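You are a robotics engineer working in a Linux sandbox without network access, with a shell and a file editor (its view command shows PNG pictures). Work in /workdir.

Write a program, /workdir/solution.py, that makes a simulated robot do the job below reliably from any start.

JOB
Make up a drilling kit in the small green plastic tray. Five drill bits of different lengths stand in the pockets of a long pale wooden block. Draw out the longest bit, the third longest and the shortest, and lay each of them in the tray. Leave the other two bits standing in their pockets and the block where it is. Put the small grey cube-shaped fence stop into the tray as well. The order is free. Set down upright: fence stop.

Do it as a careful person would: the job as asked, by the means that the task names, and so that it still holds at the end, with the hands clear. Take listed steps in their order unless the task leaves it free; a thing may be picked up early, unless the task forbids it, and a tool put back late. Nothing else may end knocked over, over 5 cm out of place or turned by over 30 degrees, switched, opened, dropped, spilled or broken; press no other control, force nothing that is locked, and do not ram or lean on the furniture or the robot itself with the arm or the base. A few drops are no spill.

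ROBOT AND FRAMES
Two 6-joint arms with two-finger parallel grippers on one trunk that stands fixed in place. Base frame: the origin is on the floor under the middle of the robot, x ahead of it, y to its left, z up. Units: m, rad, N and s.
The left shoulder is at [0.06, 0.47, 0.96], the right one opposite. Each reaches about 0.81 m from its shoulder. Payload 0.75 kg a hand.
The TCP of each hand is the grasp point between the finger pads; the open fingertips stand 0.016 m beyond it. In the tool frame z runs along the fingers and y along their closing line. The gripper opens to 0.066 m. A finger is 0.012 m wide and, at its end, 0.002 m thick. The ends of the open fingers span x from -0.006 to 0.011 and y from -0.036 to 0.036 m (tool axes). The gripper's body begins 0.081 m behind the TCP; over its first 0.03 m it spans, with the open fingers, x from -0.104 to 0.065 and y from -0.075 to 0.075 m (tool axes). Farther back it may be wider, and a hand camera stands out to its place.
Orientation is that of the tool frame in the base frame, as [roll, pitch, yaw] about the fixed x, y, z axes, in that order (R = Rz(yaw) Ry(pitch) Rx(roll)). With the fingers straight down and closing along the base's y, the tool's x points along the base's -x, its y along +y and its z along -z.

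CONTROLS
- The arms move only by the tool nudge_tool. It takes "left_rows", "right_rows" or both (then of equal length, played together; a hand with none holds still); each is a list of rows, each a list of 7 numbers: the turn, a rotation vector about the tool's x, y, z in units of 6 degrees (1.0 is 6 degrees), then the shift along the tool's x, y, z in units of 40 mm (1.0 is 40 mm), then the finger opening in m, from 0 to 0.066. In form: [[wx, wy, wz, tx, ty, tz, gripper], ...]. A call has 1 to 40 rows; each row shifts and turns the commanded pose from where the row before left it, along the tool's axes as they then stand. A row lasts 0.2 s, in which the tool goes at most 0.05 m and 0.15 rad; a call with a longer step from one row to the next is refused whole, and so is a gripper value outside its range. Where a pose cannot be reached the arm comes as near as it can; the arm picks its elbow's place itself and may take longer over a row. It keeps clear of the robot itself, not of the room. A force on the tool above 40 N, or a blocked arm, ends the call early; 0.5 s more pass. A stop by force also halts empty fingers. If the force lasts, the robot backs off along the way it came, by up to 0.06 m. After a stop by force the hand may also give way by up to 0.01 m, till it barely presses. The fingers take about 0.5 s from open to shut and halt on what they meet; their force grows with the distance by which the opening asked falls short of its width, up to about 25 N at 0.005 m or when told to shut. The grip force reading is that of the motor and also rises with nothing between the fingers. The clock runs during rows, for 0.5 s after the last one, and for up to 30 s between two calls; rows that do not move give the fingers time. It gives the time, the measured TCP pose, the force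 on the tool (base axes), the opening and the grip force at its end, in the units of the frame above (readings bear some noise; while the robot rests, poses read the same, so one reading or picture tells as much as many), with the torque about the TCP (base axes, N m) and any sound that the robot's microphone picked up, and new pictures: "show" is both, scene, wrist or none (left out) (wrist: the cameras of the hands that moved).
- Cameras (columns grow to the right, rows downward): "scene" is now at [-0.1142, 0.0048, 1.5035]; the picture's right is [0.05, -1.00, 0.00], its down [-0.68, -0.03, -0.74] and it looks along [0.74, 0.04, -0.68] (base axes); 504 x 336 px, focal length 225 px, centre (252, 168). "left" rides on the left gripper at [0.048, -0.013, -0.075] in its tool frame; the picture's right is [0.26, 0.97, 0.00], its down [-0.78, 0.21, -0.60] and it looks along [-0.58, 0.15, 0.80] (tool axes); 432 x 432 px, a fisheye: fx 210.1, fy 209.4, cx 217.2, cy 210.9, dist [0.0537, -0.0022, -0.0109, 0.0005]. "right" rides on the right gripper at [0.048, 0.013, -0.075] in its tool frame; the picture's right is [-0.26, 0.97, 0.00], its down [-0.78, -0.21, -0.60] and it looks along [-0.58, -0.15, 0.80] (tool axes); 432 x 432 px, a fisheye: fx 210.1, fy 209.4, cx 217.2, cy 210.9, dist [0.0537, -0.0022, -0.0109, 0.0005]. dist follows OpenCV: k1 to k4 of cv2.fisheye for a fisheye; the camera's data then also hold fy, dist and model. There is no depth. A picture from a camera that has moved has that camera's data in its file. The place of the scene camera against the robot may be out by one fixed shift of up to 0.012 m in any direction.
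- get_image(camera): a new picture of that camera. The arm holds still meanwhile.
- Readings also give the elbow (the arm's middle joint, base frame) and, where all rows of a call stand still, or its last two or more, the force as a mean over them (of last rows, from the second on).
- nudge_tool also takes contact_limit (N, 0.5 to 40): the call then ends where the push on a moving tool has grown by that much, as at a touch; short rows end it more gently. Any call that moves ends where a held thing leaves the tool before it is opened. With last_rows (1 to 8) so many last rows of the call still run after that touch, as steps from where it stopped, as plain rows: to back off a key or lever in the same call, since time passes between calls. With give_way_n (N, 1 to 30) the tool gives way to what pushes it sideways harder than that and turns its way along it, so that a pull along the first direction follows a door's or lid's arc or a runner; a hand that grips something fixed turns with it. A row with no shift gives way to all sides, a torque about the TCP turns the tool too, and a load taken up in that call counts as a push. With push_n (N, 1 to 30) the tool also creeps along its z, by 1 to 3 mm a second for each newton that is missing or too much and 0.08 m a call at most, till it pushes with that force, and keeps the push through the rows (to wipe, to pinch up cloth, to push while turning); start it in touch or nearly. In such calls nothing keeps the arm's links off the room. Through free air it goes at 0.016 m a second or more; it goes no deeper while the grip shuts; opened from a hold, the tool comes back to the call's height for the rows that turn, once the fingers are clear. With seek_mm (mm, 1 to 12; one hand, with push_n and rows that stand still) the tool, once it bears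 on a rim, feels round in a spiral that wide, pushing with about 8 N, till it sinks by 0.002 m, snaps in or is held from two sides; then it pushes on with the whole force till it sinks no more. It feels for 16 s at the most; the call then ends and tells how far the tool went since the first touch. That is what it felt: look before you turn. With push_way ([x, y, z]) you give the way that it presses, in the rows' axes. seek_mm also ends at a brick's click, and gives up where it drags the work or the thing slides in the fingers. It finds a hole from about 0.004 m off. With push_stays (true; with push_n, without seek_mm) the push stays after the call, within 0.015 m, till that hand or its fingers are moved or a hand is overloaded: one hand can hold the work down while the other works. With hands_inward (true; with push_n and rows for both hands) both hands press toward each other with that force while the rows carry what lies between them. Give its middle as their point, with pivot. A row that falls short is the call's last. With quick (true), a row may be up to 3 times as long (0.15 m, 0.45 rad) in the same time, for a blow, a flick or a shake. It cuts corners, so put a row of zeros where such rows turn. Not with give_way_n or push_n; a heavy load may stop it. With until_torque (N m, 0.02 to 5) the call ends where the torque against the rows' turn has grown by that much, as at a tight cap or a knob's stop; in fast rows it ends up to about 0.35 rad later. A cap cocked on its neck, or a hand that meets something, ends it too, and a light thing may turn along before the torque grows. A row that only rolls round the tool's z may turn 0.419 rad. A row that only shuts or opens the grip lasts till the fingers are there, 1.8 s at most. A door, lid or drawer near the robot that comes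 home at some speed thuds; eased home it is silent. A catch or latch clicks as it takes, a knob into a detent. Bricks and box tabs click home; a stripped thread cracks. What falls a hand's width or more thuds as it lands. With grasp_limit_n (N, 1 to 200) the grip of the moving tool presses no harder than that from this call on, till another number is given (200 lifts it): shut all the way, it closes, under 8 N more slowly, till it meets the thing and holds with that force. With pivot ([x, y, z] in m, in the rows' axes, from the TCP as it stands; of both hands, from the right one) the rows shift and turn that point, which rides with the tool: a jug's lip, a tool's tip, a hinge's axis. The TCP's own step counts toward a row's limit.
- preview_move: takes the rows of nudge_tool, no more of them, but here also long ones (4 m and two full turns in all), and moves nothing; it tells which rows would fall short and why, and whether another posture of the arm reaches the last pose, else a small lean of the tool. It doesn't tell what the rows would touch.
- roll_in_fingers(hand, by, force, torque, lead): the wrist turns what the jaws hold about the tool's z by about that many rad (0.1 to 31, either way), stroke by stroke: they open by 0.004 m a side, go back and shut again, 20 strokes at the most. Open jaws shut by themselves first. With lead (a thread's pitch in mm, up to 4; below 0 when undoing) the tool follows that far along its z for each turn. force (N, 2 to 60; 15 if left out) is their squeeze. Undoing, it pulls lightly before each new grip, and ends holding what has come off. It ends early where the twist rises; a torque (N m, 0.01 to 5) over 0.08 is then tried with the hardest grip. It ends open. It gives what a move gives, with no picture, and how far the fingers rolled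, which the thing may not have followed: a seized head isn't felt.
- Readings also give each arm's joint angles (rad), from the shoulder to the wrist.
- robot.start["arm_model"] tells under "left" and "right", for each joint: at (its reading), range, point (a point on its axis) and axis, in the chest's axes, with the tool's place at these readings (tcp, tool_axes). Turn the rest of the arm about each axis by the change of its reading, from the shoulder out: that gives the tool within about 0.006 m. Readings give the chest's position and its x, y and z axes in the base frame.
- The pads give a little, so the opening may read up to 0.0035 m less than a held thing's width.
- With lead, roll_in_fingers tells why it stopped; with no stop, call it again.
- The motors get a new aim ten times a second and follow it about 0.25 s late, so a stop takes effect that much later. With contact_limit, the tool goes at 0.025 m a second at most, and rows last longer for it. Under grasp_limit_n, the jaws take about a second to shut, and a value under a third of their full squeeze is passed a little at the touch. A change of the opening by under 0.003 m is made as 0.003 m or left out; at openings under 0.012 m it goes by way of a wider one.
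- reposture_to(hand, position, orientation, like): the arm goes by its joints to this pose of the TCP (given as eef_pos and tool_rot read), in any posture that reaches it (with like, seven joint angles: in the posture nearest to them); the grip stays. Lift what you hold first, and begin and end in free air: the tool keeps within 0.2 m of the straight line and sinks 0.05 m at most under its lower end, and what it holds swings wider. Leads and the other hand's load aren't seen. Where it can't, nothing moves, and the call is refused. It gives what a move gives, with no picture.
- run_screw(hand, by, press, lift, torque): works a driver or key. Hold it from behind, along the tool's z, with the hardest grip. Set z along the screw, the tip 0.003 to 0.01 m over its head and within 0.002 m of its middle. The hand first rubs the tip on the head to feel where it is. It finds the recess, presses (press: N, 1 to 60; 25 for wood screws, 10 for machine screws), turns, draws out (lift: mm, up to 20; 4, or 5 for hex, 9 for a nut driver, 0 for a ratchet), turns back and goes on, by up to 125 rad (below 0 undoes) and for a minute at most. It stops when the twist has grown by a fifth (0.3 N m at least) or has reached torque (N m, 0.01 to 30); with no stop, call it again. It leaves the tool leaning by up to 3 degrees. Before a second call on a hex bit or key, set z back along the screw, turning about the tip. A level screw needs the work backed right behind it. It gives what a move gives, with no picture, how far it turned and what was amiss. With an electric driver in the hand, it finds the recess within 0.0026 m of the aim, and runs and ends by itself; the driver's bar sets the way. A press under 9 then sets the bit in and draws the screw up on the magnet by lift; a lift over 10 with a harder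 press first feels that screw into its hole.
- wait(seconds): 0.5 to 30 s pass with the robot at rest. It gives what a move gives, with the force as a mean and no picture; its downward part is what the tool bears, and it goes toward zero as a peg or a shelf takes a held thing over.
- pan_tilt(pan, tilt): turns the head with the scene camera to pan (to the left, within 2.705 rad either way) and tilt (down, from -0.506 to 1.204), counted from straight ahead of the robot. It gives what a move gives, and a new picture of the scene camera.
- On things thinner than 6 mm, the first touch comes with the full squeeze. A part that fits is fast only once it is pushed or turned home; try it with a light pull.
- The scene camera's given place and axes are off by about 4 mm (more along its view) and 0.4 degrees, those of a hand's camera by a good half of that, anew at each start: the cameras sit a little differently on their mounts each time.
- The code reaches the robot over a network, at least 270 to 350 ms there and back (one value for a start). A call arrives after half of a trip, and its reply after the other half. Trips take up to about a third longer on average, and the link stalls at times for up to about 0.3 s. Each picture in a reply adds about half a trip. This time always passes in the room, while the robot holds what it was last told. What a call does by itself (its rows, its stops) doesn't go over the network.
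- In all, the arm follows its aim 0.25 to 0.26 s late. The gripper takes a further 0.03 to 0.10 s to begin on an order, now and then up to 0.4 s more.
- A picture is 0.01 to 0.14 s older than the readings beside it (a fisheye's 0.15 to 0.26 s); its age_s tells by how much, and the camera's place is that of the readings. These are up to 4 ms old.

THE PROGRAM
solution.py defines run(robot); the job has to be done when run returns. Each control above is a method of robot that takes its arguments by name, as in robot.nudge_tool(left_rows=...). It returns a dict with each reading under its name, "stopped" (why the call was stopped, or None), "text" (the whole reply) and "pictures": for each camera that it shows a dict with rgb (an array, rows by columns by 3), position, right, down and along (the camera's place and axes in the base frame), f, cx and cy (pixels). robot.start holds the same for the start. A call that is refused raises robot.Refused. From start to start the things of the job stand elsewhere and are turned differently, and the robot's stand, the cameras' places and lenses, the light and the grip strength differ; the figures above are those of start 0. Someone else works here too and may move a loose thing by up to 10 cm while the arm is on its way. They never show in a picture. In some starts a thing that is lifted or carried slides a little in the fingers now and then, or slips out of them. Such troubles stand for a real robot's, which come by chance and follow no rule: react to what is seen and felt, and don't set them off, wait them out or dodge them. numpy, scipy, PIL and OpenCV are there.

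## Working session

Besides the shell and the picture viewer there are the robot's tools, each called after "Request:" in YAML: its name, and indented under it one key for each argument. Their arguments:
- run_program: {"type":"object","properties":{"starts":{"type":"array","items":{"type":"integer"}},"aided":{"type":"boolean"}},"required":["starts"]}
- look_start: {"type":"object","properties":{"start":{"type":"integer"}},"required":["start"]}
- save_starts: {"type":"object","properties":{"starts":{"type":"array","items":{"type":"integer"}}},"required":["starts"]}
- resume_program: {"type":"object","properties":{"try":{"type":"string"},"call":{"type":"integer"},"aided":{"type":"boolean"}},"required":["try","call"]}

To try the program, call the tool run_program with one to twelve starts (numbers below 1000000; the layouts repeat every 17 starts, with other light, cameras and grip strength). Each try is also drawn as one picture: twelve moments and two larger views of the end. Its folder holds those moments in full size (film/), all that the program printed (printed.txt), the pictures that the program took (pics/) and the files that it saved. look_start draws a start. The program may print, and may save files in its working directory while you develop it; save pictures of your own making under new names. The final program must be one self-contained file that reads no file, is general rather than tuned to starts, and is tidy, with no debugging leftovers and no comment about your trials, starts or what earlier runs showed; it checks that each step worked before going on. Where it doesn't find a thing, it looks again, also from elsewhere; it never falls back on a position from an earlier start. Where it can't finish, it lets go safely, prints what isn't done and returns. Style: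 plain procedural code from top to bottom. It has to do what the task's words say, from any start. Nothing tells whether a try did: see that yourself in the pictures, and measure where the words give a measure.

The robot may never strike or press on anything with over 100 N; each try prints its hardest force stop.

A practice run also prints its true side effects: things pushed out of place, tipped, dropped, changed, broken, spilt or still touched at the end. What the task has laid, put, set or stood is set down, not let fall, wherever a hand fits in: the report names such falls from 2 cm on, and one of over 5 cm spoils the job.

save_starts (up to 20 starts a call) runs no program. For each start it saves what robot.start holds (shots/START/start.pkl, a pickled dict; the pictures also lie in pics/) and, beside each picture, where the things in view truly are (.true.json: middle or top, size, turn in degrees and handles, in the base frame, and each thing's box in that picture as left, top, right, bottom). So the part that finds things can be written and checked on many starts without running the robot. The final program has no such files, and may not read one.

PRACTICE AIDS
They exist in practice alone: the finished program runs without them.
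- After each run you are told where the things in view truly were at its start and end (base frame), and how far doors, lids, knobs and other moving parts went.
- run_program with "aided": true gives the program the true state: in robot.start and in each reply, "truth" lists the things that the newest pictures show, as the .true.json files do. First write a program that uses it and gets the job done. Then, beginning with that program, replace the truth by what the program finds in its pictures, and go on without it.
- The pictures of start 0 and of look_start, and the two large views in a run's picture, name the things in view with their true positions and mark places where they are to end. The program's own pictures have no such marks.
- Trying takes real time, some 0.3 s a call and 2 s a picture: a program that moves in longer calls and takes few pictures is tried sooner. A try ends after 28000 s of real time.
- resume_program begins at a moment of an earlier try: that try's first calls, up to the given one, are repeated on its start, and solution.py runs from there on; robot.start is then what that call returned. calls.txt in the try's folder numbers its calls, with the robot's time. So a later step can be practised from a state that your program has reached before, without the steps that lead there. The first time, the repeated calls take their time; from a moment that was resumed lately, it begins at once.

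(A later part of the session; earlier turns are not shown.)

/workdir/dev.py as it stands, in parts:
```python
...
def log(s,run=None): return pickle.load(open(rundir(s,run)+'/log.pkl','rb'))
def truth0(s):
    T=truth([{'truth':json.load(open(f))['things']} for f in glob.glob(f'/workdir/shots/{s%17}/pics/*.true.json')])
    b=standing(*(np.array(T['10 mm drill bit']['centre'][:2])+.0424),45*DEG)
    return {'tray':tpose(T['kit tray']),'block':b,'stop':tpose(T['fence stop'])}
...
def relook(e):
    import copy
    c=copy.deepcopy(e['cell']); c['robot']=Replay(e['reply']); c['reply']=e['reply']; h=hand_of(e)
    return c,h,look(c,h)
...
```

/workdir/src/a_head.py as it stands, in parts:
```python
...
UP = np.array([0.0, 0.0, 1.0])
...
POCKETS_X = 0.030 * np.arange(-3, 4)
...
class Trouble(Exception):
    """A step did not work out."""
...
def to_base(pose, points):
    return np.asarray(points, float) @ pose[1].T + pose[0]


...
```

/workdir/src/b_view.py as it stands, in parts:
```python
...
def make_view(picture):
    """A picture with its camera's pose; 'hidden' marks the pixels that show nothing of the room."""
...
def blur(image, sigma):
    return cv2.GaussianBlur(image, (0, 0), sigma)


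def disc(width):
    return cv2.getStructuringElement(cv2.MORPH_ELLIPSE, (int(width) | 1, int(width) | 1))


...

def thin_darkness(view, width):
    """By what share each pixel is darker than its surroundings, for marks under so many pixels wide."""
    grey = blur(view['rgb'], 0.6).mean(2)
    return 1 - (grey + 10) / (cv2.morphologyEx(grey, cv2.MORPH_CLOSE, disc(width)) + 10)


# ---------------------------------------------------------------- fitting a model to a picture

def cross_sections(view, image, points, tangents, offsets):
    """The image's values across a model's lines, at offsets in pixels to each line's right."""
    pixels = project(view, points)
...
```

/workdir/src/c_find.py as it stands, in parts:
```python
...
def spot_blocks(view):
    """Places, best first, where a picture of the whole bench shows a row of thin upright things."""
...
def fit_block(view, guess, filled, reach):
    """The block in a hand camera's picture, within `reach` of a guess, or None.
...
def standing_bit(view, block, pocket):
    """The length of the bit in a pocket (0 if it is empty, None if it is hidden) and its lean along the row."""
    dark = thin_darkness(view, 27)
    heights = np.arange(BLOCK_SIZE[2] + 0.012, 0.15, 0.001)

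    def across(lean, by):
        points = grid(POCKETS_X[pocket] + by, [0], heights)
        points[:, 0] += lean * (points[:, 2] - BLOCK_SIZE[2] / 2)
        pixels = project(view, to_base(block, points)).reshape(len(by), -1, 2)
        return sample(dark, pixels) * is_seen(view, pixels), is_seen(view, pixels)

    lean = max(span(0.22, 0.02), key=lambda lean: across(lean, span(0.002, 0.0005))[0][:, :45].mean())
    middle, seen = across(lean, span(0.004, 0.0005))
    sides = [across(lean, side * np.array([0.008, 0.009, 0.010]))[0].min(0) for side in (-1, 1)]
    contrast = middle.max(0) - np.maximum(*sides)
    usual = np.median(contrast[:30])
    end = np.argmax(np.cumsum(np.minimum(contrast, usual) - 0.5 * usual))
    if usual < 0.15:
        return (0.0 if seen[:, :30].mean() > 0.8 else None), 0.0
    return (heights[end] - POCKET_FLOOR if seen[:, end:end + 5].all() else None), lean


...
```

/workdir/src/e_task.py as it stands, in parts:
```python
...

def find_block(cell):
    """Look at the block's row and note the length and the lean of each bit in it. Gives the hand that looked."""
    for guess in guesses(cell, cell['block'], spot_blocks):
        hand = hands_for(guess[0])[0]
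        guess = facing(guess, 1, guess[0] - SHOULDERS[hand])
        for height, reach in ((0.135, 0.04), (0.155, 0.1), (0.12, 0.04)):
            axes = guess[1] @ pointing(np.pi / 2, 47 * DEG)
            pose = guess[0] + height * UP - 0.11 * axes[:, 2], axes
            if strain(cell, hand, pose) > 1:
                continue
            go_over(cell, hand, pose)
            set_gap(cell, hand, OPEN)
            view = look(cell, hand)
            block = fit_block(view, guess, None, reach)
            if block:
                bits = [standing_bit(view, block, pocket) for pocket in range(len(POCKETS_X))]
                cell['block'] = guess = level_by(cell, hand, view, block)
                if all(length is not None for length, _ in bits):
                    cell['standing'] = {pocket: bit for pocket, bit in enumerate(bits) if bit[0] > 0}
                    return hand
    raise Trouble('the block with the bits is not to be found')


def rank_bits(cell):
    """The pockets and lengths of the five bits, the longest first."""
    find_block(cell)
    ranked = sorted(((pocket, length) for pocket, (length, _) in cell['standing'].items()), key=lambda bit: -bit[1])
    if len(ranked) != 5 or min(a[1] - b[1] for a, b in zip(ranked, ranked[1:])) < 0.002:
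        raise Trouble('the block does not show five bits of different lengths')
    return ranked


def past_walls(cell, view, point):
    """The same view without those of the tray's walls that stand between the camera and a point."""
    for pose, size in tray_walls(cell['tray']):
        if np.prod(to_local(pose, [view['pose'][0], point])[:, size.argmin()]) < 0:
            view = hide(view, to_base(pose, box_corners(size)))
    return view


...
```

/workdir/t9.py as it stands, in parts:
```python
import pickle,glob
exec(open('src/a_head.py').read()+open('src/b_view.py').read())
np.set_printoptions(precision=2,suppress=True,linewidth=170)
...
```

```bash
cd /workdir && python3 - <<'EOF'
s=open('src/b_view.py').read()
old=s[s.index("def thin_darkness"):s.index("# ---------------------------------------------------------------- fitting a model")]
new='''def thin_darkness(view, width):
    """By what share each pixel is darker than its surroundings, for marks under so many pixels wide.

    Red is left out, as the bits mirror the wood and have more of it than the mat.
    """
    grey = blur(view['rgb'], 0.6)[..., 1:].mean(2)
    return 1 - (grey + 10) / (cv2.morphologyEx(grey, cv2.MORPH_CLOSE, disc(width)) + 10)


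'''
s=s.replace(old,new); open('src/b_view.py','w').write(s)
s=open('src/c_find.py').read()
s=s.replace("np.minimum(contrast, usual) - 0.5 * usual","np.minimum(contrast, usual) - 0.4 * usual"); open('src/c_find.py','w').write(s)
s=open('src/e_task.py').read()
s=s.replace("def find_block(cell):","def find_block(cell, height=0.135):")
s=s.replace("for height, reach in ((0.135, 0.04), (0.155, 0.1), (0.12, 0.04)):","for higher, reach in ((0, 0.04), (0.02, 0.1), (-0.015, 0.04)):")
s=s.replace("pose = guess[0] + height * UP - 0.11 * axes[:, 2], axes","pose = guess[0] + (height + higher) * UP - 0.11 * axes[:, 2], axes")
old=s[s.index("def rank_bits"):s.index("def past_walls")]
new='''def rank_bits(cell):
    """The pockets and lengths of the five bits, the longest first, as measured from three heights."""
    looks = np.zeros((3, len(POCKETS_X)))
    for lengths, height in zip(looks, (0.135, 0.15, 0.12)):
        find_block(cell, height)
        lengths[list(cell['standing'])] = [length for length, _ in cell['standing'].values()]
    lengths = np.median(looks, 0)
    pockets = np.argsort(-lengths)[:np.count_nonzero(lengths)]
    if len(pockets) != 5 or np.diff(lengths[pockets]).max() > -0.002:
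        raise Trouble('the block does not show five bits of different lengths')
    return list(zip(pockets, lengths[pockets]))


'''
s=s.replace(old,new); open('src/e_task.py','w').write(s)
EOF
cat > t74.py <<'EOF'
from dev import *
import dev
new=dev.thin_darkness
def old(view,width):
    grey=blur(view['rgb'],0.6).mean(2); return 1-(grey+10)/(cv2.morphologyEx(grey,cv2.MORPH_CLOSE,disc(width))+10)
inner=dev.refine; last=[]
def spy(*a): o=inner(*a); last.append(o[1].mean()); return o
dev.refine=spy
R={'old':[],'new':[]}; SP={'old':[],'new':[]}; diffs=[]
for d in sorted(sum([glob.glob(f'runs/{r}_start*') for r in sys.argv[1:]],[])):
    L=pickle.load(open(d+'/log.pkl','rb')); s=int(d.split('start')[1]); first=True; k=0
    for i,e in enumerate(L,1):
        if e['name']=='pan_tilt' and first:
            first=False; v=make_view(e['reply']['pictures']['scene']); tb=truth0(s)['block']
            for n,f in (('old',old),('new',new)):
                dev.thin_darkness=f; g=spot_blocks(v); SP[n].append((len(g),np.linalg.norm((g[0][0]-tb[0])[:2])*1000 if g else 999))
        if any(w.startswith('see_block') for w in e['where']) and e['reply'].get('pictures'):
            k+=1
            if k%2: continue
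            c,h,v=relook(e); up=[p for p,(_,lean) in c['standing'].items() if abs(lean)<.07]; P=[]
            for n,f in (('old',old),('new',new)):
                dev.thin_darkness=f; P.append(fit_block(v,c['block'],up,0.009)); R[n].append(last[-1])
            diffs.append(np.linalg.norm(to_base(P[0],[0,0,.08])-to_base(P[1],[0,0,.08]))*1000 if P[0] and P[1] else 99)
for n in R: print(n,'good share',np.percentile(R[n],[0,5,50]).round(2).tolist(),'spots',np.max(SP[n],0),len(SP[n]))
print('diff mm',np.percentile(diffs,[50,95,100]),len(diffs))
EOF
(OMP_NUM_THREADS=1 python3 t74.py 012 016 > my/o1.txt 2>&1 &  OMP_NUM_THREADS=1 python3 t74.py 015 > my/o2.txt 2>&1; wait); cat my/o1.txt my/o2.txt
```

```text
old good share [0.91, 0.94, 0.98] spots [ 3.  13.6] 16
new good share [0.91, 0.94, 0.99] spots [ 3.  13.6] 16
diff mm [0.  0.1 0.3] 71
old good share [0.95, 0.97, 0.98] spots [ 3.  15.1] 12
new good share [0.96, 0.97, 0.99] spots [ 3.  15.1] 12
diff mm [0.1 0.1 0.1] 52
```

```bash
cd /workdir && cat build.sh && ./build.sh && wc -l src/*.py solution.py && ls
```

```text
#!/bin/sh
cd /workdir
if [ "$1" = final ]; then cat src/[a-y]_*.py > solution.py; else cat src/[a-z]_*.py > solution.py; fi
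python3 -m py_compile solution.py && wc -l solution.py
1559 solution.py
   129 src/a_head.py
   207 src/b_view.py
   336 src/c_find.py
   269 src/d_arm.py
   568 src/e_task.py
    50 src/z_dev.py
  1559 solution.py
  3118 total
__pycache__
build.sh
bx.sh
camlib.py
dev.py
exp1.py
explore1.py
explore2.py
kin.py
mkexp.py
mont.py
moves.py
my
old
pics
pics.py
runs
shots
show.py
solution.py
src
start0
t1.py
t10.py
t11.py
t12.py
t13.py
t14.py
t15.py
t16.py
t17.py
t18.py
t19.py
t2.py
t20.py
t21.py
t22.py
t23.py
t24.py
t25.py
t26.py
t27.py
t28.py
t29.py
t3.py
t30.py
t31.py
t32.py
t33.py
t34.py
t35.py
t36.py
t37.py
t38.py
t39.py
t4.py
t40.py
t41.py
t42.py
t43.py
t44.py
t45.py
t5.py
t50.py
t51.py
t52.py
t53.py
t54.py
t55.py
t56.py
t57.py
t58.py
t59.py
t6.py
t60.py
t61.py
t62.py
t63.py
t64.py
t65.py
t66.py
t67.py
t68.py
t69.py
t7.py
t70.py
t71.py
t72.py
t73.py
t74.py
t8.py
t9.py
tr.py
x_drop.py
x_drop2.py
x_letgo.py
x_pinch.py
x_stop.py
```

```bash
cd /workdir && cat src/a_head.py src/b_view.py
```

```text
"""Make up a drilling kit: three drill bits and the fence stop go into the green tray.

The scene camera finds the things roughly. A hand camera then fits a model of each thing to
its picture, which places the thing relative to the fingers whatever the joints' error is.
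A pose is a pair (position, rotation matrix) in the base frame. Lengths are in metres.
"""
import itertools

import cv2
import numpy as np
from scipy import ndimage
from scipy.spatial.transform import Rotation

DEG = np.pi / 180
UP = np.array([0.0, 0.0, 1.0])
ORIGIN = np.zeros(3), np.eye(3)

# The things of the job. Each has its origin in the middle of its underside, x along its length.
BENCH_Z = 0.861
TRAY_SIZE = np.array([0.200, 0.140, 0.030])
TRAY_INSIDE = np.array([0.188, 0.128])
TRAY_FLOOR = 0.004
TRAY_SEAM = 0.0074
BLOCK_SIZE = np.array([0.200, 0.050, 0.024])
POCKETS_X = 0.030 * np.arange(-3, 4)
POCKET_WIDTH = 0.012
POCKET_FLOOR = 0.004
BITS_TOP = 0.125
STOP_SIZE = np.array([0.050, 0.034, 0.042])
STOP_MIDDLE = STOP_SIZE * UP / 2
KNOB_LENGTH = 0.008
KNOB_HEIGHT = 0.026

# Where the kit is meant to go in the tray, whose x points away from the robot.
STOP_PLACE = (0.056, -0.026)
BIT_PLACES = ((-0.012, 0.036), (-0.030, 0.008), (-0.038, -0.022))
OVER_RIM = 0.055
DROOP = 6 * DEG

# One finger in the tool frame, y counted from its pad: the tapering end and the thick root.
FINGER_END = np.array([[8.2, 0.2, 16.4], [7.5, 2.1, 17.7], [-1.5, 0.3, 16.1], [-1.5, 2.2, 16.5],
                       [17.4, 5.4, -32], [18, 22.4, -32], [-18, 4.7, -32], [-18, 22.4, -32]]) / 1000
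FINGER_ROOT = np.array([[x, y, z] for x, z in [(17, -32), (23, -40), (26, -49), (19, -58), (19, -72),
                                               (-19, -72), (-18, -32)] for y in (5, 29)]) / 1000
PAD = np.array([0.0025, 0.0, 0.011])
OPEN = 0.066
AJAR = 0.020
EMPTY_GAP = 0.001
PAD_GIVE = 0.0035


class Trouble(Exception):
    """A step did not work out."""


# ---------------------------------------------------------------- geometry

def unit(v):
    return v / np.linalg.norm(v, axis=-1, keepdims=True)


def turn(rotvec):
    return Rotation.from_rotvec(rotvec).as_matrix()


def about_z(angle):
    c, s = np.cos(angle), np.sin(angle)
    return np.array([[c, -s, 0], [s, c, 0], [0, 0, 1]])


def about_y(angle):
    c, s = np.cos(angle), np.sin(angle)
    return np.array([[c, 0, s], [0, 1, 0], [-s, 0, c]])


def turn_between(a, b):
    """The rotation vector, in base axes, that takes orientation a to b."""
    return Rotation.from_matrix(b @ a.T).as_rotvec()


def wrap(angle):
    return (angle + np.pi) % (2 * np.pi) - np.pi


def bearing(v):
    return np.arctan2(v[1], v[0])


def to_base(pose, points):
    return np.asarray(points, float) @ pose[1].T + pose[0]


def to_local(pose, points):
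    return (np.asarray(points, float) - pose[0]) @ pose[1]


def chain(outer, inner):
    return to_base(outer, inner[0]), outer[1] @ inner[1]


def relative(outer, pose):
    return to_local(outer, pose[0]), outer[1].T @ pose[1]


def tool_for(thing, held):
    """The tool's pose that brings a thing, held at a pose in the tool frame, to a pose in the room."""
    axes = thing[1] @ held[1].T
    return thing[0] - axes @ held[0], axes


def shifted(pose, by):
    return pose[0] + by, pose[1]


def standing(x, y, yaw):
    return np.array([x, y, BENCH_Z]), about_z(yaw)


def box_corners(size):
    return np.array(list(itertools.product((-0.5, 0.5), (-0.5, 0.5), (0, 1)))) * size


def grid(*axes):
    return np.stack(np.meshgrid(*axes, indexing='ij'), -1).reshape(-1, len(axes))


def span(reach, step):
    return step * np.arange(-round(reach / step), round(reach / step) + 1)


# ---------------------------------------------------------------- pictures

def make_view(picture):
    """A picture with its camera's pose; 'hidden' marks the pixels that show nothing of the room."""
    u, _, vt = np.linalg.svd(np.array([picture['right'], picture['down'], picture['along']], float).T)
    rgb = np.asarray(picture['rgb'], np.float32)
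    view = {'rgb': rgb, 'pose': (np.array(picture['position'], float), u @ vt),
            'focal': np.array([picture['f'], picture.get('fy', picture['f'])]),
            'centre': np.array([picture['cx'], picture['cy']]) - 0.5,
            'dist': picture['dist'] if picture.get('model') == 'fisheye' else None,
            'hidden': np.zeros(rgb.shape[:2], np.float32)}
    if view['dist'] is not None:
        rows, columns = np.indices(rgb.shape[:2])
        view['hidden'][np.hypot(columns - view['centre'][0], rows - view['centre'][1]) > 1.04 * picture['f']] = 1
    return view


def project(view, points):
    local = to_local(view['pose'], points)
    xy, z = local[..., :2], local[..., 2:]
    if view['dist'] is None:
        return view['centre'] + view['focal'] * xy / np.maximum(z, 1e-6)
    radius = np.linalg.norm(xy, axis=-1, keepdims=True) + 1e-12
    angle = np.minimum(np.arctan2(radius, z), 1.6)
    bend = np.polyval([*view['dist'][::-1], 1], angle ** 2)
    return view['centre'] + view['focal'] * xy * angle * bend / radius


def sample(image, pixels, outside=0.0):
    return ndimage.map_coordinates(image, [pixels[..., 1], pixels[..., 0]], order=1, cval=outside)


def is_seen(view, pixels):
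    return sample(view['hidden'], pixels, 1.0) < 0.01


def blur(image, sigma):
    return cv2.GaussianBlur(image, (0, 0), sigma)


def disc(width):
    return cv2.getStructuringElement(cv2.MORPH_ELLIPSE, (int(width) | 1, int(width) | 1))


def outline(corners, eye, step, trim=0.1):
    """Points and tangents round the silhouette of a convex body, the body to the tangents' right."""
    rays = corners - eye
    ahead = unit(unit(rays).mean(0))
    across = unit(np.cross(ahead, [0.3, 0.5, 0.8]))
    flat = rays @ np.array([across, np.cross(ahead, across)]).T / np.maximum(rays @ ahead, 1e-4)[:, None]
    ring = corners[cv2.convexHull((flat * 1000).astype(np.float32), returnPoints=False)[:, 0]]
    points, tangents = [], []
    for a, b in zip(ring, np.roll(ring, -1, 0)):
        for share in np.linspace(trim, 1 - trim, max(2, int(np.linalg.norm(b - a) / step))):
            points.append(a + share * (b - a))
            tangents.append(unit(b - a))
    return np.array(points), np.array(tangents)


def silhouette(view, corners, grow=0):
    """The mask of a convex body, given by its corners in the base frame."""
    mask = np.zeros(view['hidden'].shape, np.uint8)
    ring = project(view, outline(corners, view['pose'][0], 0.004, 0.0)[0])
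    cv2.fillPoly(mask, [np.round(ring).astype(np.int32)], 1)
    return (cv2.dilate(mask, disc(2 * grow)) if grow else mask).astype(np.float32)


def hide(view, corners, grow=4):
    """The same view with a convex body masked out."""
    return dict(view, hidden=np.maximum(view['hidden'], silhouette(view, corners, grow)))


def greenness(view):
    """High on the tray's walls, less so on its floor, near zero on the mat and low on wood."""
    r, g, b = cv2.split(blur(view['rgb'], 0.7))
    return np.clip(3.5 * (g - np.maximum(r, b)) / (g + 30), -0.5, 1.2)


def greyness(view):
    """High on bare light metal, low on the mat, on wood and in the tray."""
    r, g, b = cv2.split(blur(view['rgb'], 0.7))
    return np.clip((2 * (b - g) - np.maximum(g - r, 2 * (r - g))) / 60, -2, 0.3)


def darkness(view):
    return -blur(view['rgb'], 0.6).mean(2) / 100


def lightness(view):
    return np.log(blur(view['rgb'], 0.7).mean(2) + 10)


def thin_darkness(view, width):
    """By what share each pixel is darker than its surroundings, for marks under so many pixels wide.

    Red is left out, as the bits mirror the wood and have more of it than the mat.
    """
    grey = blur(view['rgb'], 0.6)[..., 1:].mean(2)
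    return 1 - (grey + 10) / (cv2.morphologyEx(grey, cv2.MORPH_CLOSE, disc(width)) + 10)


# ---------------------------------------------------------------- fitting a model to a picture

def cross_sections(view, image, points, tangents, offsets):
    """The image's values across a model's lines, at offsets in pixels to each line's right."""
    pixels = project(view, points)
    along = unit(project(view, points + 1e-4 * tangents) - pixels)
    normals = np.stack([-along[:, 1], along[:, 0]], 1)
    spots = pixels[:, None] + offsets[:, None] * normals[:, None]
    values = np.mean([sample(image, spots + s * along[:, None]) for s in (-1.5, 0, 1.5)], 0)
    return pixels, normals, values, is_seen(view, spots)


def best_match(pixels, normals, response, offsets, least):
    """Where each cross section responds most, with a weight that is 0 where it responds too little."""
    rows = np.arange(len(response))
    best = np.argmax(response * (1 - 0.4 * (offsets / offsets.max()) ** 2), 1)
    around = np.clip(best[:, None] + np.arange(-3, 4), 0, len(offsets) - 1)
    peak = response[rows, best]
    share = np.maximum(response[rows[:, None], around] - 0.6 * peak[:, None], 1e-9)
    offset = (share * offsets[around]).sum(1) / share.sum(1)
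    return pixels + offset[:, None] * normals, normals, np.clip(peak / least - 1, 0, 1)


def match_edges(view, image, points, tangents, reach, least):
    """Find, near a model's edges, the steps up of the image toward the body."""
    offsets = span(reach + 4, 0.5)
    pixels, normals, values, seen = cross_sections(view, image, points, tangents, offsets)
    step = ndimage.gaussian_filter1d(values, 2.4, axis=1, order=1) * 6
    step *= ndimage.minimum_filter1d(seen, 9, axis=1)
    return best_match(pixels, normals, step[:, 8:-8], offsets[8:-8], least)


def refine(view, pose, match, reaches, slack):
    """Move a pose till a model lies on what `match` finds, in ever narrower searches.

    match(pose, reach) gives model points, their pixels as found, the normals and the weights.
    slack is how far the pose may be off: three lengths and three angles, in base axes.
    Returns the pose and, for each model point in view, whether it came to lie on its match.
    """
    start, slack, change = pose, np.asarray(slack, float), np.zeros(6)

    def moved(by):
        return start[0] + by[:3], turn(by[3:]) @ start[1]

    def misfit(by):
        return ((project(view, to_base(moved(by), points)) - found) * normals).sum(1)

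    for reach in reaches:
        points, found, normals, weights = match(moved(change), reach)
        for softness in (reach, reach / 2, max(0.7, reach / 4)):
            error = misfit(change)
            slope = np.stack([(misfit(change + d) - error) / 1e-5 for d in np.eye(6) * 1e-5], 1)
            trust = 0.5 * weights / (1 + (error / softness) ** 2) ** 2
            change = change - np.linalg.solve(slope.T * trust @ slope + np.diag(slack ** -2.0),
                                              slope.T @ (trust * error) + change / slack ** 2)
    in_view = is_seen(view, project(view, to_base(moved(change), points)))
    return moved(change), ((weights > 0.2) & (np.abs(misfit(change)) < 1.3))[in_view]


def fit_contours(view, contours, pose, reaches, slack):
    """Fit a body to steps in images. Each of contours is an image, the least step in it that counts
    and a function that gives points and tangents of the body as seen from a point."""
    def match(pose, reach):
        parts = []
        for image, least, contour in contours:
            points, tangents = contour(to_local(pose, view['pose'][0]))
            parts.append((points, *match_edges(view, image, to_base(pose, points), tangents @ pose[1].T, reach, least)))
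        return map(np.concatenate, zip(*parts))

    return refine(view, pose, match, reaches, slack)


def best_placing(view, pose, score, shifts, yaws):
    """The best of a grid of shifts (own axes) and turns; score takes a function from model points to pixels."""
    best = (-np.inf, pose)
    for yaw in yaws:
        axes = pose[1] @ about_z(yaw)
        origins = to_base(pose, shifts)
        marks = score(lambda points: project(view, origins[:, None] + points @ axes.T))
        if marks.max() > best[0]:
            best = (marks.max(), (origins[marks.argmax()], axes))
    return best


# ---------------------------------------------------------------- the fingers in their camera

def finger_bodies(shape, gap):
    return [(shape + [0, gap / 2, 0]) * [1, side, 1] for side in (-1, 1)]


def fit_fingers(view, tool, gap):
    """The camera's pose in the tool frame, as the fingers in its picture show it; None if they don't show well."""
    image = np.clip(darkness(view), -1.1, 0)

    def match(pose, reach):
        eye = to_local(pose, view['pose'][0])
        points, tangents = map(np.vstack, zip(*[outline(body, eye, 0.0015, 0.03)
                                                for body in finger_bodies(FINGER_END, gap)]))
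        end = points[:, 2] > -0.02
        points, tangents = points[end], tangents[end]
        return (points, *match_edges(view, image, to_base(pose, points), tangents @ pose[1].T, reach, 0.1))

    pose, good = refine(view, tool, match, (14, 9, 5, 3, 2), [0.003] * 3 + [0.3 * DEG] * 3)
    return relative(pose, view['pose']) if good.mean() > 0.8 else None
```

```bash
cd /workdir && cat src/c_find.py
```

```text
# ---------------------------------------------------------------- finding the things

def plan_image(view, image, z, xs, ys):
    """An image as it lies on the level plane at height z."""
    return sample(image, project(view, grid(xs, ys, [z]))).reshape(len(xs), len(ys))


def bench_grid(step):
    """Coordinates along x and y over the space before the robot."""
    return np.arange(0.2, 1.0, step), np.arange(-0.65, 0.65, step)


def peaks(score, xs, ys, apart, count):
    """The best separate places of a plan image, as (score, row, column)."""
    tops = np.argwhere(score == ndimage.maximum_filter(score, int(2 * apart / (xs[1] - xs[0]))))
    return sorted(((score[i, j], i, j) for i, j in tops), reverse=True)[:count]


def contrast_score(view, image, contour, pose, margin):
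    """A score for best_placing: how much higher an image is just inside a contour than just outside."""
    eye = to_local(pose, view['pose'][0])
    points, tangents = contour(eye)
    inward = unit(np.cross(points - eye, tangents)) * margin

    def score(pixels_of):
        inner, outer = pixels_of(points + inward), pixels_of(points - inward)
        seen = is_seen(view, inner) & is_seen(view, outer)
        return ((sample(image, inner) - sample(image, outer)) * seen).mean(1)

    return score


def tray_contour(eye):
    """The tray's outline without the foot of its long sides, where a label may hide the green."""
    points, tangents = outline(box_corners(TRAY_SIZE), eye, 0.004)
    green = (points[:, 2] > 0.001) | (np.abs(points[:, 0]) > 0.078)
    return points[green], tangents[green]


def tray_seam(eye):
    """The seam between the tray's light floor and its darker walls, as far as the rim doesn't hide it."""
    points, tangents = outline(box_corners(np.append(TRAY_INSIDE + 0.002, 0)) + TRAY_SEAM * UP, eye, 0.004, 0.04)
    at_rim = points + (eye - points) * (TRAY_SIZE[2] - TRAY_SEAM) / (eye[2] - TRAY_SEAM)
    shows = np.all(np.abs(at_rim[:, :2]) < TRAY_INSIDE / 2 - 0.003, 1)
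    return points[shows], tangents[shows]


def stands_out(image, inner, outer):
    """By how much an image's mean over a disc exceeds that over a ring round it; widths are in pixels."""
    ring = (disc(outer + 10) - np.pad(disc(outer), 5)).astype(np.float32)
    return cv2.filter2D(image, -1, disc(inner) / disc(inner).sum()) - cv2.filter2D(image, -1, ring / ring.sum())


def spot_trays(view):
    """Places, best first, where a picture of the whole bench shows something like the tray."""
    xs, ys = bench_grid(0.004)
    green, found = np.maximum(greenness(view), 0), []
    for _, i, j in peaks(stands_out(plan_image(view, green, BENCH_Z + 0.015, xs, ys), 45, 63), xs, ys, 0.1, 2):
        placings = []
        for yaw in np.arange(0, 180, 4) * DEG:
            pose = standing(xs[i], ys[j], yaw)
            score = contrast_score(view, green, tray_contour, pose, 0.008)
            placings.append(best_placing(view, pose, score, grid(span(0.044, 0.004), span(0.028, 0.004), [0]), [0]))
        found.append(max(placings, key=lambda placing: placing[0]))
    return [pose for mark, pose in sorted(found, key=lambda placing: -placing[0]) if mark > 0.33]


def fit_tray(view, guess, *reaches):
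    """The tray in a hand camera's picture, at a guess or else within one of some reaches of it, or None."""
    green = greenness(view)
    contours = [(green, 0.12, tray_contour), (lightness(view), 0.06, tray_seam)]
    score = contrast_score(view, blur(np.maximum(green, 0), 2), tray_contour, guess, 0.006)
    slack = np.array([0.01, 0.01, 0.005, 2 * DEG, 2 * DEG, 4 * DEG]) * (1 if reaches else 0.4)

    def fit(pose):
        return fit_contours(view, contours, pose, (16, 10, 6, 3, 2), slack)

    fits = [fit(guess)]
    for reach in reaches:
        if fits[-1][1].sum() < 150 or fits[-1][1].mean() < 0.9:
            shifts = grid(span(reach, reach / 12), span(reach, reach / 12), span(0.012, 0.012))
            fits.append(fit(fit(best_placing(view, guess, score, shifts, span(200 * reach, 4) * DEG)[1])[0]))
    pose, good = max(fits, key=lambda fit: 2 * fit[1].sum() - len(fit[1]))
    return pose if good.sum() > 50 and good.mean() > 0.7 else None


def spot_blocks(view):
    """Places, best first, where a picture of the whole bench shows a row of thin upright things."""
    xs, ys = bench_grid(0.003)
    dark = np.minimum(thin_darkness(view, 7), 0.45)
    pale = blur(cv2.morphologyEx(view['rgb'][..., 0], cv2.MORPH_CLOSE, disc(7)), 2)
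    top = BENCH_Z + BLOCK_SIZE[2]
    pockets = plan_image(view, dark, top, xs, ys)
    posts = np.mean([plan_image(view, dark, top + z, xs, ys) for z in np.arange(0.01, 0.06, 0.007)], 0)
    on_wood = np.clip(plan_image(view, pale, top, xs, ys) / np.percentile(pale, 90), 0, 1) ** 2
    yaws = np.arange(0, 180, 3) * DEG
    scores = []
    for yaw in yaws:
        def moved(image, x, y=0.0):
            di, dj = (about_z(yaw) @ [x, y, 0])[:2] / 0.003
            return cv2.warpAffine(image, np.float32([[1, 0, -dj], [0, 1, -di]]), image.shape[::-1])

        hole = pockets - np.maximum(moved(pockets, 0.015), moved(pockets, -0.015))
        post = posts - np.maximum(moved(posts, 0.015), moved(posts, -0.015))
        score = sum(moved(hole, x) for x in POCKETS_X) + sum(moved(post, x) for x in POCKETS_X[1:-1])
        scores.append(score * np.min([moved(on_wood, x) for x in POCKETS_X], 0))
    scores = np.array(scores)
    return [standing(xs[i], ys[j], yaws[scores[:, i, j].argmax()])
            for score, i, j in peaks(scores.max(0), xs, ys, 0.06, 3) if score > 0.3]


def pocket_edges(eye, filled):
    """Points and tangents on the pockets' rims; a bit hides the far part of its pocket."""
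    points, tangents = [], []
    for number, x in enumerate(POCKETS_X):
        for quarter in range(4):
            tangent, outward = about_z(quarter * np.pi / 2)[:, :2].T
            for share in (-0.3, 0, 0.3):
                offset = POCKET_WIDTH * (0.5 * outward + share * tangent)
                if number not in filled or offset @ unit((eye - [x, 0, 0]) * [1, 1, 0]) > 0.001:
                    points.append(offset + [x, 0, BLOCK_SIZE[2]])
                    tangents.append(tangent)
    return np.array(points), np.array(tangents)


def match_lines(view, image, points, tangents, reach, least):
    """Find, near a model's lines, the middles of the ridges of an image."""
    offsets = span(reach + 10, 0.5)
    pixels, normals, values, seen = cross_sections(view, image, points, tangents, offsets)
    ridge = ndimage.gaussian_filter1d(values, 5, axis=1) * ndimage.minimum_filter1d(seen, 21, axis=1)
    return best_match(pixels, normals, ridge[:, 20:-20], offsets[20:-20], least)


def fit_block(view, guess, filled, reach):
    """The block in a hand camera's picture, within `reach` of a guess, or None.

    filled lists the pockets known to hold a bit; None if that isn't known yet.
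    """
    dark = thin_darkness(view, 27)
    soft = blur(dark, 1.5)
    eye = to_local(guess, view['pose'][0])
    near = np.array([0, np.sign(eye[1]), 0])
    mouths = np.array([[x, 0, BLOCK_SIZE[2]] for x in POCKETS_X])

    def score(pixels_of):
        middle = pixels_of(mouths + 0.002 * near)
        around = [sample(soft, pixels_of(mouths + by)) for by in ([0.013, 0, 0], [-0.013, 0, 0], 0.013 * near)]
        return (np.minimum(sample(soft, middle) - np.max(around, 0), 0.3) * is_seen(view, middle)).sum(1)

    def match(pose, reach):
        points, tangents = pocket_edges(to_local(pose, view['pose'][0]), range(1, 6) if filled is None else filled)
        found = match_edges(view, dark, to_base(pose, points), tangents @ pose[1].T, reach, 0.08)
        if not filled:
            return (points, *found)
        shafts = grid(POCKETS_X[list(filled)], [0], BLOCK_SIZE[2] + np.arange(0.012, 0.056, 0.003))
        lines = match_lines(view, dark, to_base(pose, shafts), pose[1][:, 2], reach, 0.12)
        return (np.vstack([points, shafts]), np.vstack([found[0], lines[0]]), np.vstack([found[1], lines[1]]),
                np.concatenate([found[2], 0.3 * lines[2]]))

    pose = best_placing(view, guess, score, grid(span(reach, 0.003), span(reach, 0.003), span(reach / 2, 0.005)),
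                        span(max(2, 200 * reach), 2) * DEG)[1]
    pose, good = refine(view, pose, match, (5, 4, 3, 2), [0.01, 0.01, 0.01, 2.5 * DEG, 2.5 * DEG, 5 * DEG])
    return pose if good.sum() > 30 and good.mean() > 0.65 else None


def standing_bit(view, block, pocket):
    """The length of the bit in a pocket (0 if it is empty, None if it is hidden) and its lean along the row."""
    dark = thin_darkness(view, 27)
    heights = np.arange(BLOCK_SIZE[2] + 0.012, 0.15, 0.001)

    def across(lean, by):
        points = grid(POCKETS_X[pocket] + by, [0], heights)
        points[:, 0] += lean * (points[:, 2] - BLOCK_SIZE[2] / 2)
        pixels = project(view, to_base(block, points)).reshape(len(by), -1, 2)
        return sample(dark, pixels) * is_seen(view, pixels), is_seen(view, pixels)

    lean = max(span(0.22, 0.02), key=lambda lean: across(lean, span(0.002, 0.0005))[0][:, :45].mean())
    middle, seen = across(lean, span(0.004, 0.0005))
    sides = [across(lean, side * np.array([0.008, 0.009, 0.010]))[0].min(0) for side in (-1, 1)]
    contrast = middle.max(0) - np.maximum(*sides)
    usual = np.median(contrast[:30])
    end = np.argmax(np.cumsum(np.minimum(contrast, usual) - 0.4 * usual))
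    if usual < 0.15:
        return (0.0 if seen[:, :30].mean() > 0.8 else None), 0.0
    return (heights[end] - POCKET_FLOOR if seen[:, end:end + 5].all() else None), lean


def spot_stops(view):
    """Places, best first, where a picture of the whole bench shows a small light grey thing."""
    xs, ys = bench_grid(0.003)
    light = np.clip(blur(view['rgb'], 0.7).mean(2) / np.percentile(view['rgb'], 85), 0, 1)
    grey = plan_image(view, np.clip(greyness(view) + 0.7, 0, 0.7) * light, BENCH_Z + 0.03, xs, ys)
    ring = (disc(35) - np.pad(disc(25), 5)).astype(np.float32)
    on_bench = cv2.filter2D(plan_image(view, (light > 0.6).astype(np.float32), BENCH_Z + 0.03, xs, ys), -1,
                            ring / ring.sum())
    score = cv2.filter2D(grey, -1, disc(13) / disc(13).sum()) - cv2.filter2D(grey, -1, ring / ring.sum())
    score *= on_bench
    return [standing(xs[i], ys[j], 0.0) for score, i, j in peaks(score, xs, ys, 0.04, 3) if score > 0.1]


def stop_outline(eye):
    return outline(box_corners(STOP_SIZE - 0.001) + 0.0005 * UP, eye, 0.0015)


def stop_bevels(eye, up):
    """The lines where the stop's bright bevels end on its darker faces, which are those that look up less."""
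    faces = [way for way in np.vstack([np.eye(3), -np.eye(3)])
             if (eye - STOP_MIDDLE) @ way > STOP_SIZE @ np.abs(way) / 2 + 0.01]
    lines = [(STOP_MIDDLE + STOP_SIZE * ((light + dark) / 2 + share * np.cross(dark, light)) - 0.002 * light,
              np.cross(dark, light))
             for light, dark in itertools.permutations(faces, 2) if (light - dark) @ up > 0.3
             for share in np.linspace(-0.4, 0.4, 25)]
    return np.reshape(lines, (-1, 2, 3)).swapaxes(0, 1)


def is_upright(pose):
    return pose[1][2, 2] > np.cos(12 * DEG)


def rests_flat(pose):
    return np.abs(pose[1][2]).max() > np.cos(12 * DEG)


def settle_stop(view, starts, floor):
    """The best fit, from some poses, of the stop's body on a floor and its mark; None and 0 if it isn't the stop."""
    grey, light, corners = greyness(view), lightness(view), box_corners(STOP_SIZE)
    best, best_mark = None, 0
    for start in starts:
        contours = [(grey, 0.08, stop_outline), (light, 0.03, lambda eye: stop_bevels(eye, start[1][2]))]
        lean = DEG if rests_flat(start) else 8 * DEG
        pose, good = fit_contours(view, contours, start, (8, 5, 3, 2), [0.015, 0.015, 0.005, lean, lean, 15 * DEG])
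        body = (silhouette(view, to_base(pose, corners)) > 0) & (view['hidden'] == 0)
        if good.sum() > 70 and body.any() and rests_flat(pose) == rests_flat(start):
            colour = np.median(view['rgb'][body & (light >= np.percentile(light[body], 70))], 0)
            mark = good.mean() - ((to_base(pose, corners)[:, 2].min() - floor) / 0.035) ** 2
            if mark > max(best_mark, 0.68) and colour.max() > max(100, 5 * np.ptp(colour)):
                best, best_mark = pose, mark
    if best and is_upright(best):
        best = best[0], about_z(bearing(best[1][:, 0]))
    return best, best_mark


def stop_starts(view, poses, count):
    """The best few of some poses of the stop, each shifted to where its outline has the most contrast."""
    soft = blur(np.maximum(greyness(view), -1.2), 2)
    shifts = grid(span(0.012, 0.003), span(0.012, 0.003), span(0.004, 0.004))
    placings = [best_placing(view, pose, contrast_score(view, soft, stop_outline, pose, 0.003), shifts @ pose[1], [0])
                for pose in poses]
    return [pose for _, pose in sorted(placings, key=lambda placing: -placing[0])[:count]]


def grey_spot(view, point, reach):
    """The point on the level of a point, and within reach of it, where something like a grey cube stands."""
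    pose = point, np.eye(3)
    score = contrast_score(view, blur(np.maximum(greyness(view), -1.2), 4),
                           lambda eye: outline(box_corners(0.04), eye, 0.008), pose, 0.008)
    return best_placing(view, pose, score, grid(span(reach, 0.005), span(reach, 0.005), [0]), [0])[1][0]


def toppled_poses(spot):
    """The ways in which the stop may rest at a spot on a side or an edge."""
    angles = np.arange(0, 180, 15) * DEG
    turns = [about_z(yaw) @ about_y(tip) @ np.roll(np.eye(3), edge, 0)
             for edge, tip, yaw in itertools.product(range(3), angles, angles)]
    poses = [(spot + STOP_SIZE @ np.abs(axes[2]) / 2 * UP - axes @ STOP_MIDDLE, axes) for axes in turns]
    return [pose for pose in poses if not rests_flat(pose) or abs(pose[1][2, 2]) < 0.5]


def right_way_up(view, pose, likely):
    """Of the four poses that a toppled stop's body looks alike in, the one that its knob shows.

    Where the knob is out of sight, it is the one whose top faces most nearly a likely way.
    """
    busy = ndimage.gaussian_gradient_magnitude(lightness(view), 0.7)
    knob = box_corners(np.array([0.009, 0.005, 0.009])) + [0, 0.022, KNOB_HEIGHT - 0.0045]

    def mark(way):
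        faces_us = unit(to_local(way, view['pose'][0]) - STOP_MIDDLE)[1] > 0.55
        return way[1][:, 2] @ likely + (100 * busy[silhouette(view, to_base(way, knob)) > 0].mean() - 6.5 if faces_us else 0)

    flips = map(np.diag, ([1, 1, 1], [-1, -1, 1], [1, -1, -1], [-1, 1, -1]))
    return max((chain(pose, (STOP_MIDDLE - flip @ STOP_MIDDLE, flip)) for flip in flips), key=mark)


def fit_stop(view, point):
    """The stop's body in a hand camera's picture, near a point on the bench, however it rests; or None."""
    spots = np.unique([grey_spot(view, point, reach) for reach in (0.04, 0.12)], axis=0)
    starts = [start for spot in spots
              for start in stop_starts(view, [(spot, about_z(yaw)) for yaw in span(85, 10) * DEG], 4)]
    upright, mark = settle_stop(view, starts, point[2])
    if mark > 0.88:
        return upright
    starts = [start for spot, flat in itertools.product(spots, (True, False))
              for start in stop_starts(view, [pose for pose in toppled_poses(spot) if rests_flat(pose) == flat], 8)]
    toppled, toppled_mark = settle_stop(view, starts, point[2])
    return toppled if toppled_mark > max(0.88, mark + 0.12) else upright


def refit_stop(view, guess):
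    """The stop's body close to a guess, or None."""
    nearby = stop_starts(view, [(guess[0], about_z(yaw) @ guess[1]) for yaw in span(8, 8) * DEG], 1)
    return settle_stop(view, [guess, *nearby], to_base(guess, box_corners(STOP_SIZE))[:, 2].min())[0]


def dullness(view):
    """By what share each pixel has less colour than its surroundings: high on thin steel things."""
    rgb = blur(view['rgb'], 0.7)
    around = np.ptp(cv2.medianBlur(rgb.astype(np.uint8), 45), axis=2).astype(np.float32)
    return np.maximum(around - np.ptp(rgb, axis=2), 0) / (around + 25)


def fit_lying_bit(view, near, reach, length):
    """The likeliest level pose of a bit of some length within `reach` of a point, and its mark from 0 to 1."""
    step = 0.0015
    xs, ys = (near[axis] + span(reach + length, step) for axis in (0, 1))
    seen = plan_image(view, 1 - view['hidden'], near[2], xs, ys)
    dull = plan_image(view, np.minimum(dullness(view), 0.6) / 0.6, near[2], xs, ys) * seen
    offsets = span(length / 2 + 0.015, step)
    spots = grid(offsets, offsets, [0])
    best = (-np.inf, None)
    for yaw in np.arange(0, 180, 3) * DEG:
        x, y = (spots @ about_z(yaw))[:, :2].T

        def mean_over(part, least):
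            kernel = part.reshape(len(offsets), -1) / part.sum()
            return cv2.filter2D(dull, -1, kernel) / np.maximum(cv2.filter2D(seen, -1, kernel), least)

        beside = [mean_over((np.abs(x) < length / 2) & (np.abs(y - side) < 0.0015), 0.3) for side in (-0.009, 0.009)]
        beyond = mean_over((np.abs(np.abs(x) - length / 2 - 0.008) < 0.006) & (np.abs(y) < 0.0015), 0.3)
        marks = mean_over((np.abs(x) < length / 2) & (np.abs(y) < 0.0015), 0.8) - sum(beside) / 2 - beyond / 4
        marks[np.hypot(*np.meshgrid(xs - near[0], ys - near[1], indexing='ij')) > reach] = -np.inf
        i, j = np.unravel_index(marks.argmax(), marks.shape)
        if marks[i, j] > best[0]:
            best = (marks[i, j], (np.array([xs[i], ys[j], near[2]]), about_z(yaw)))
    return best[1], best[0]
```

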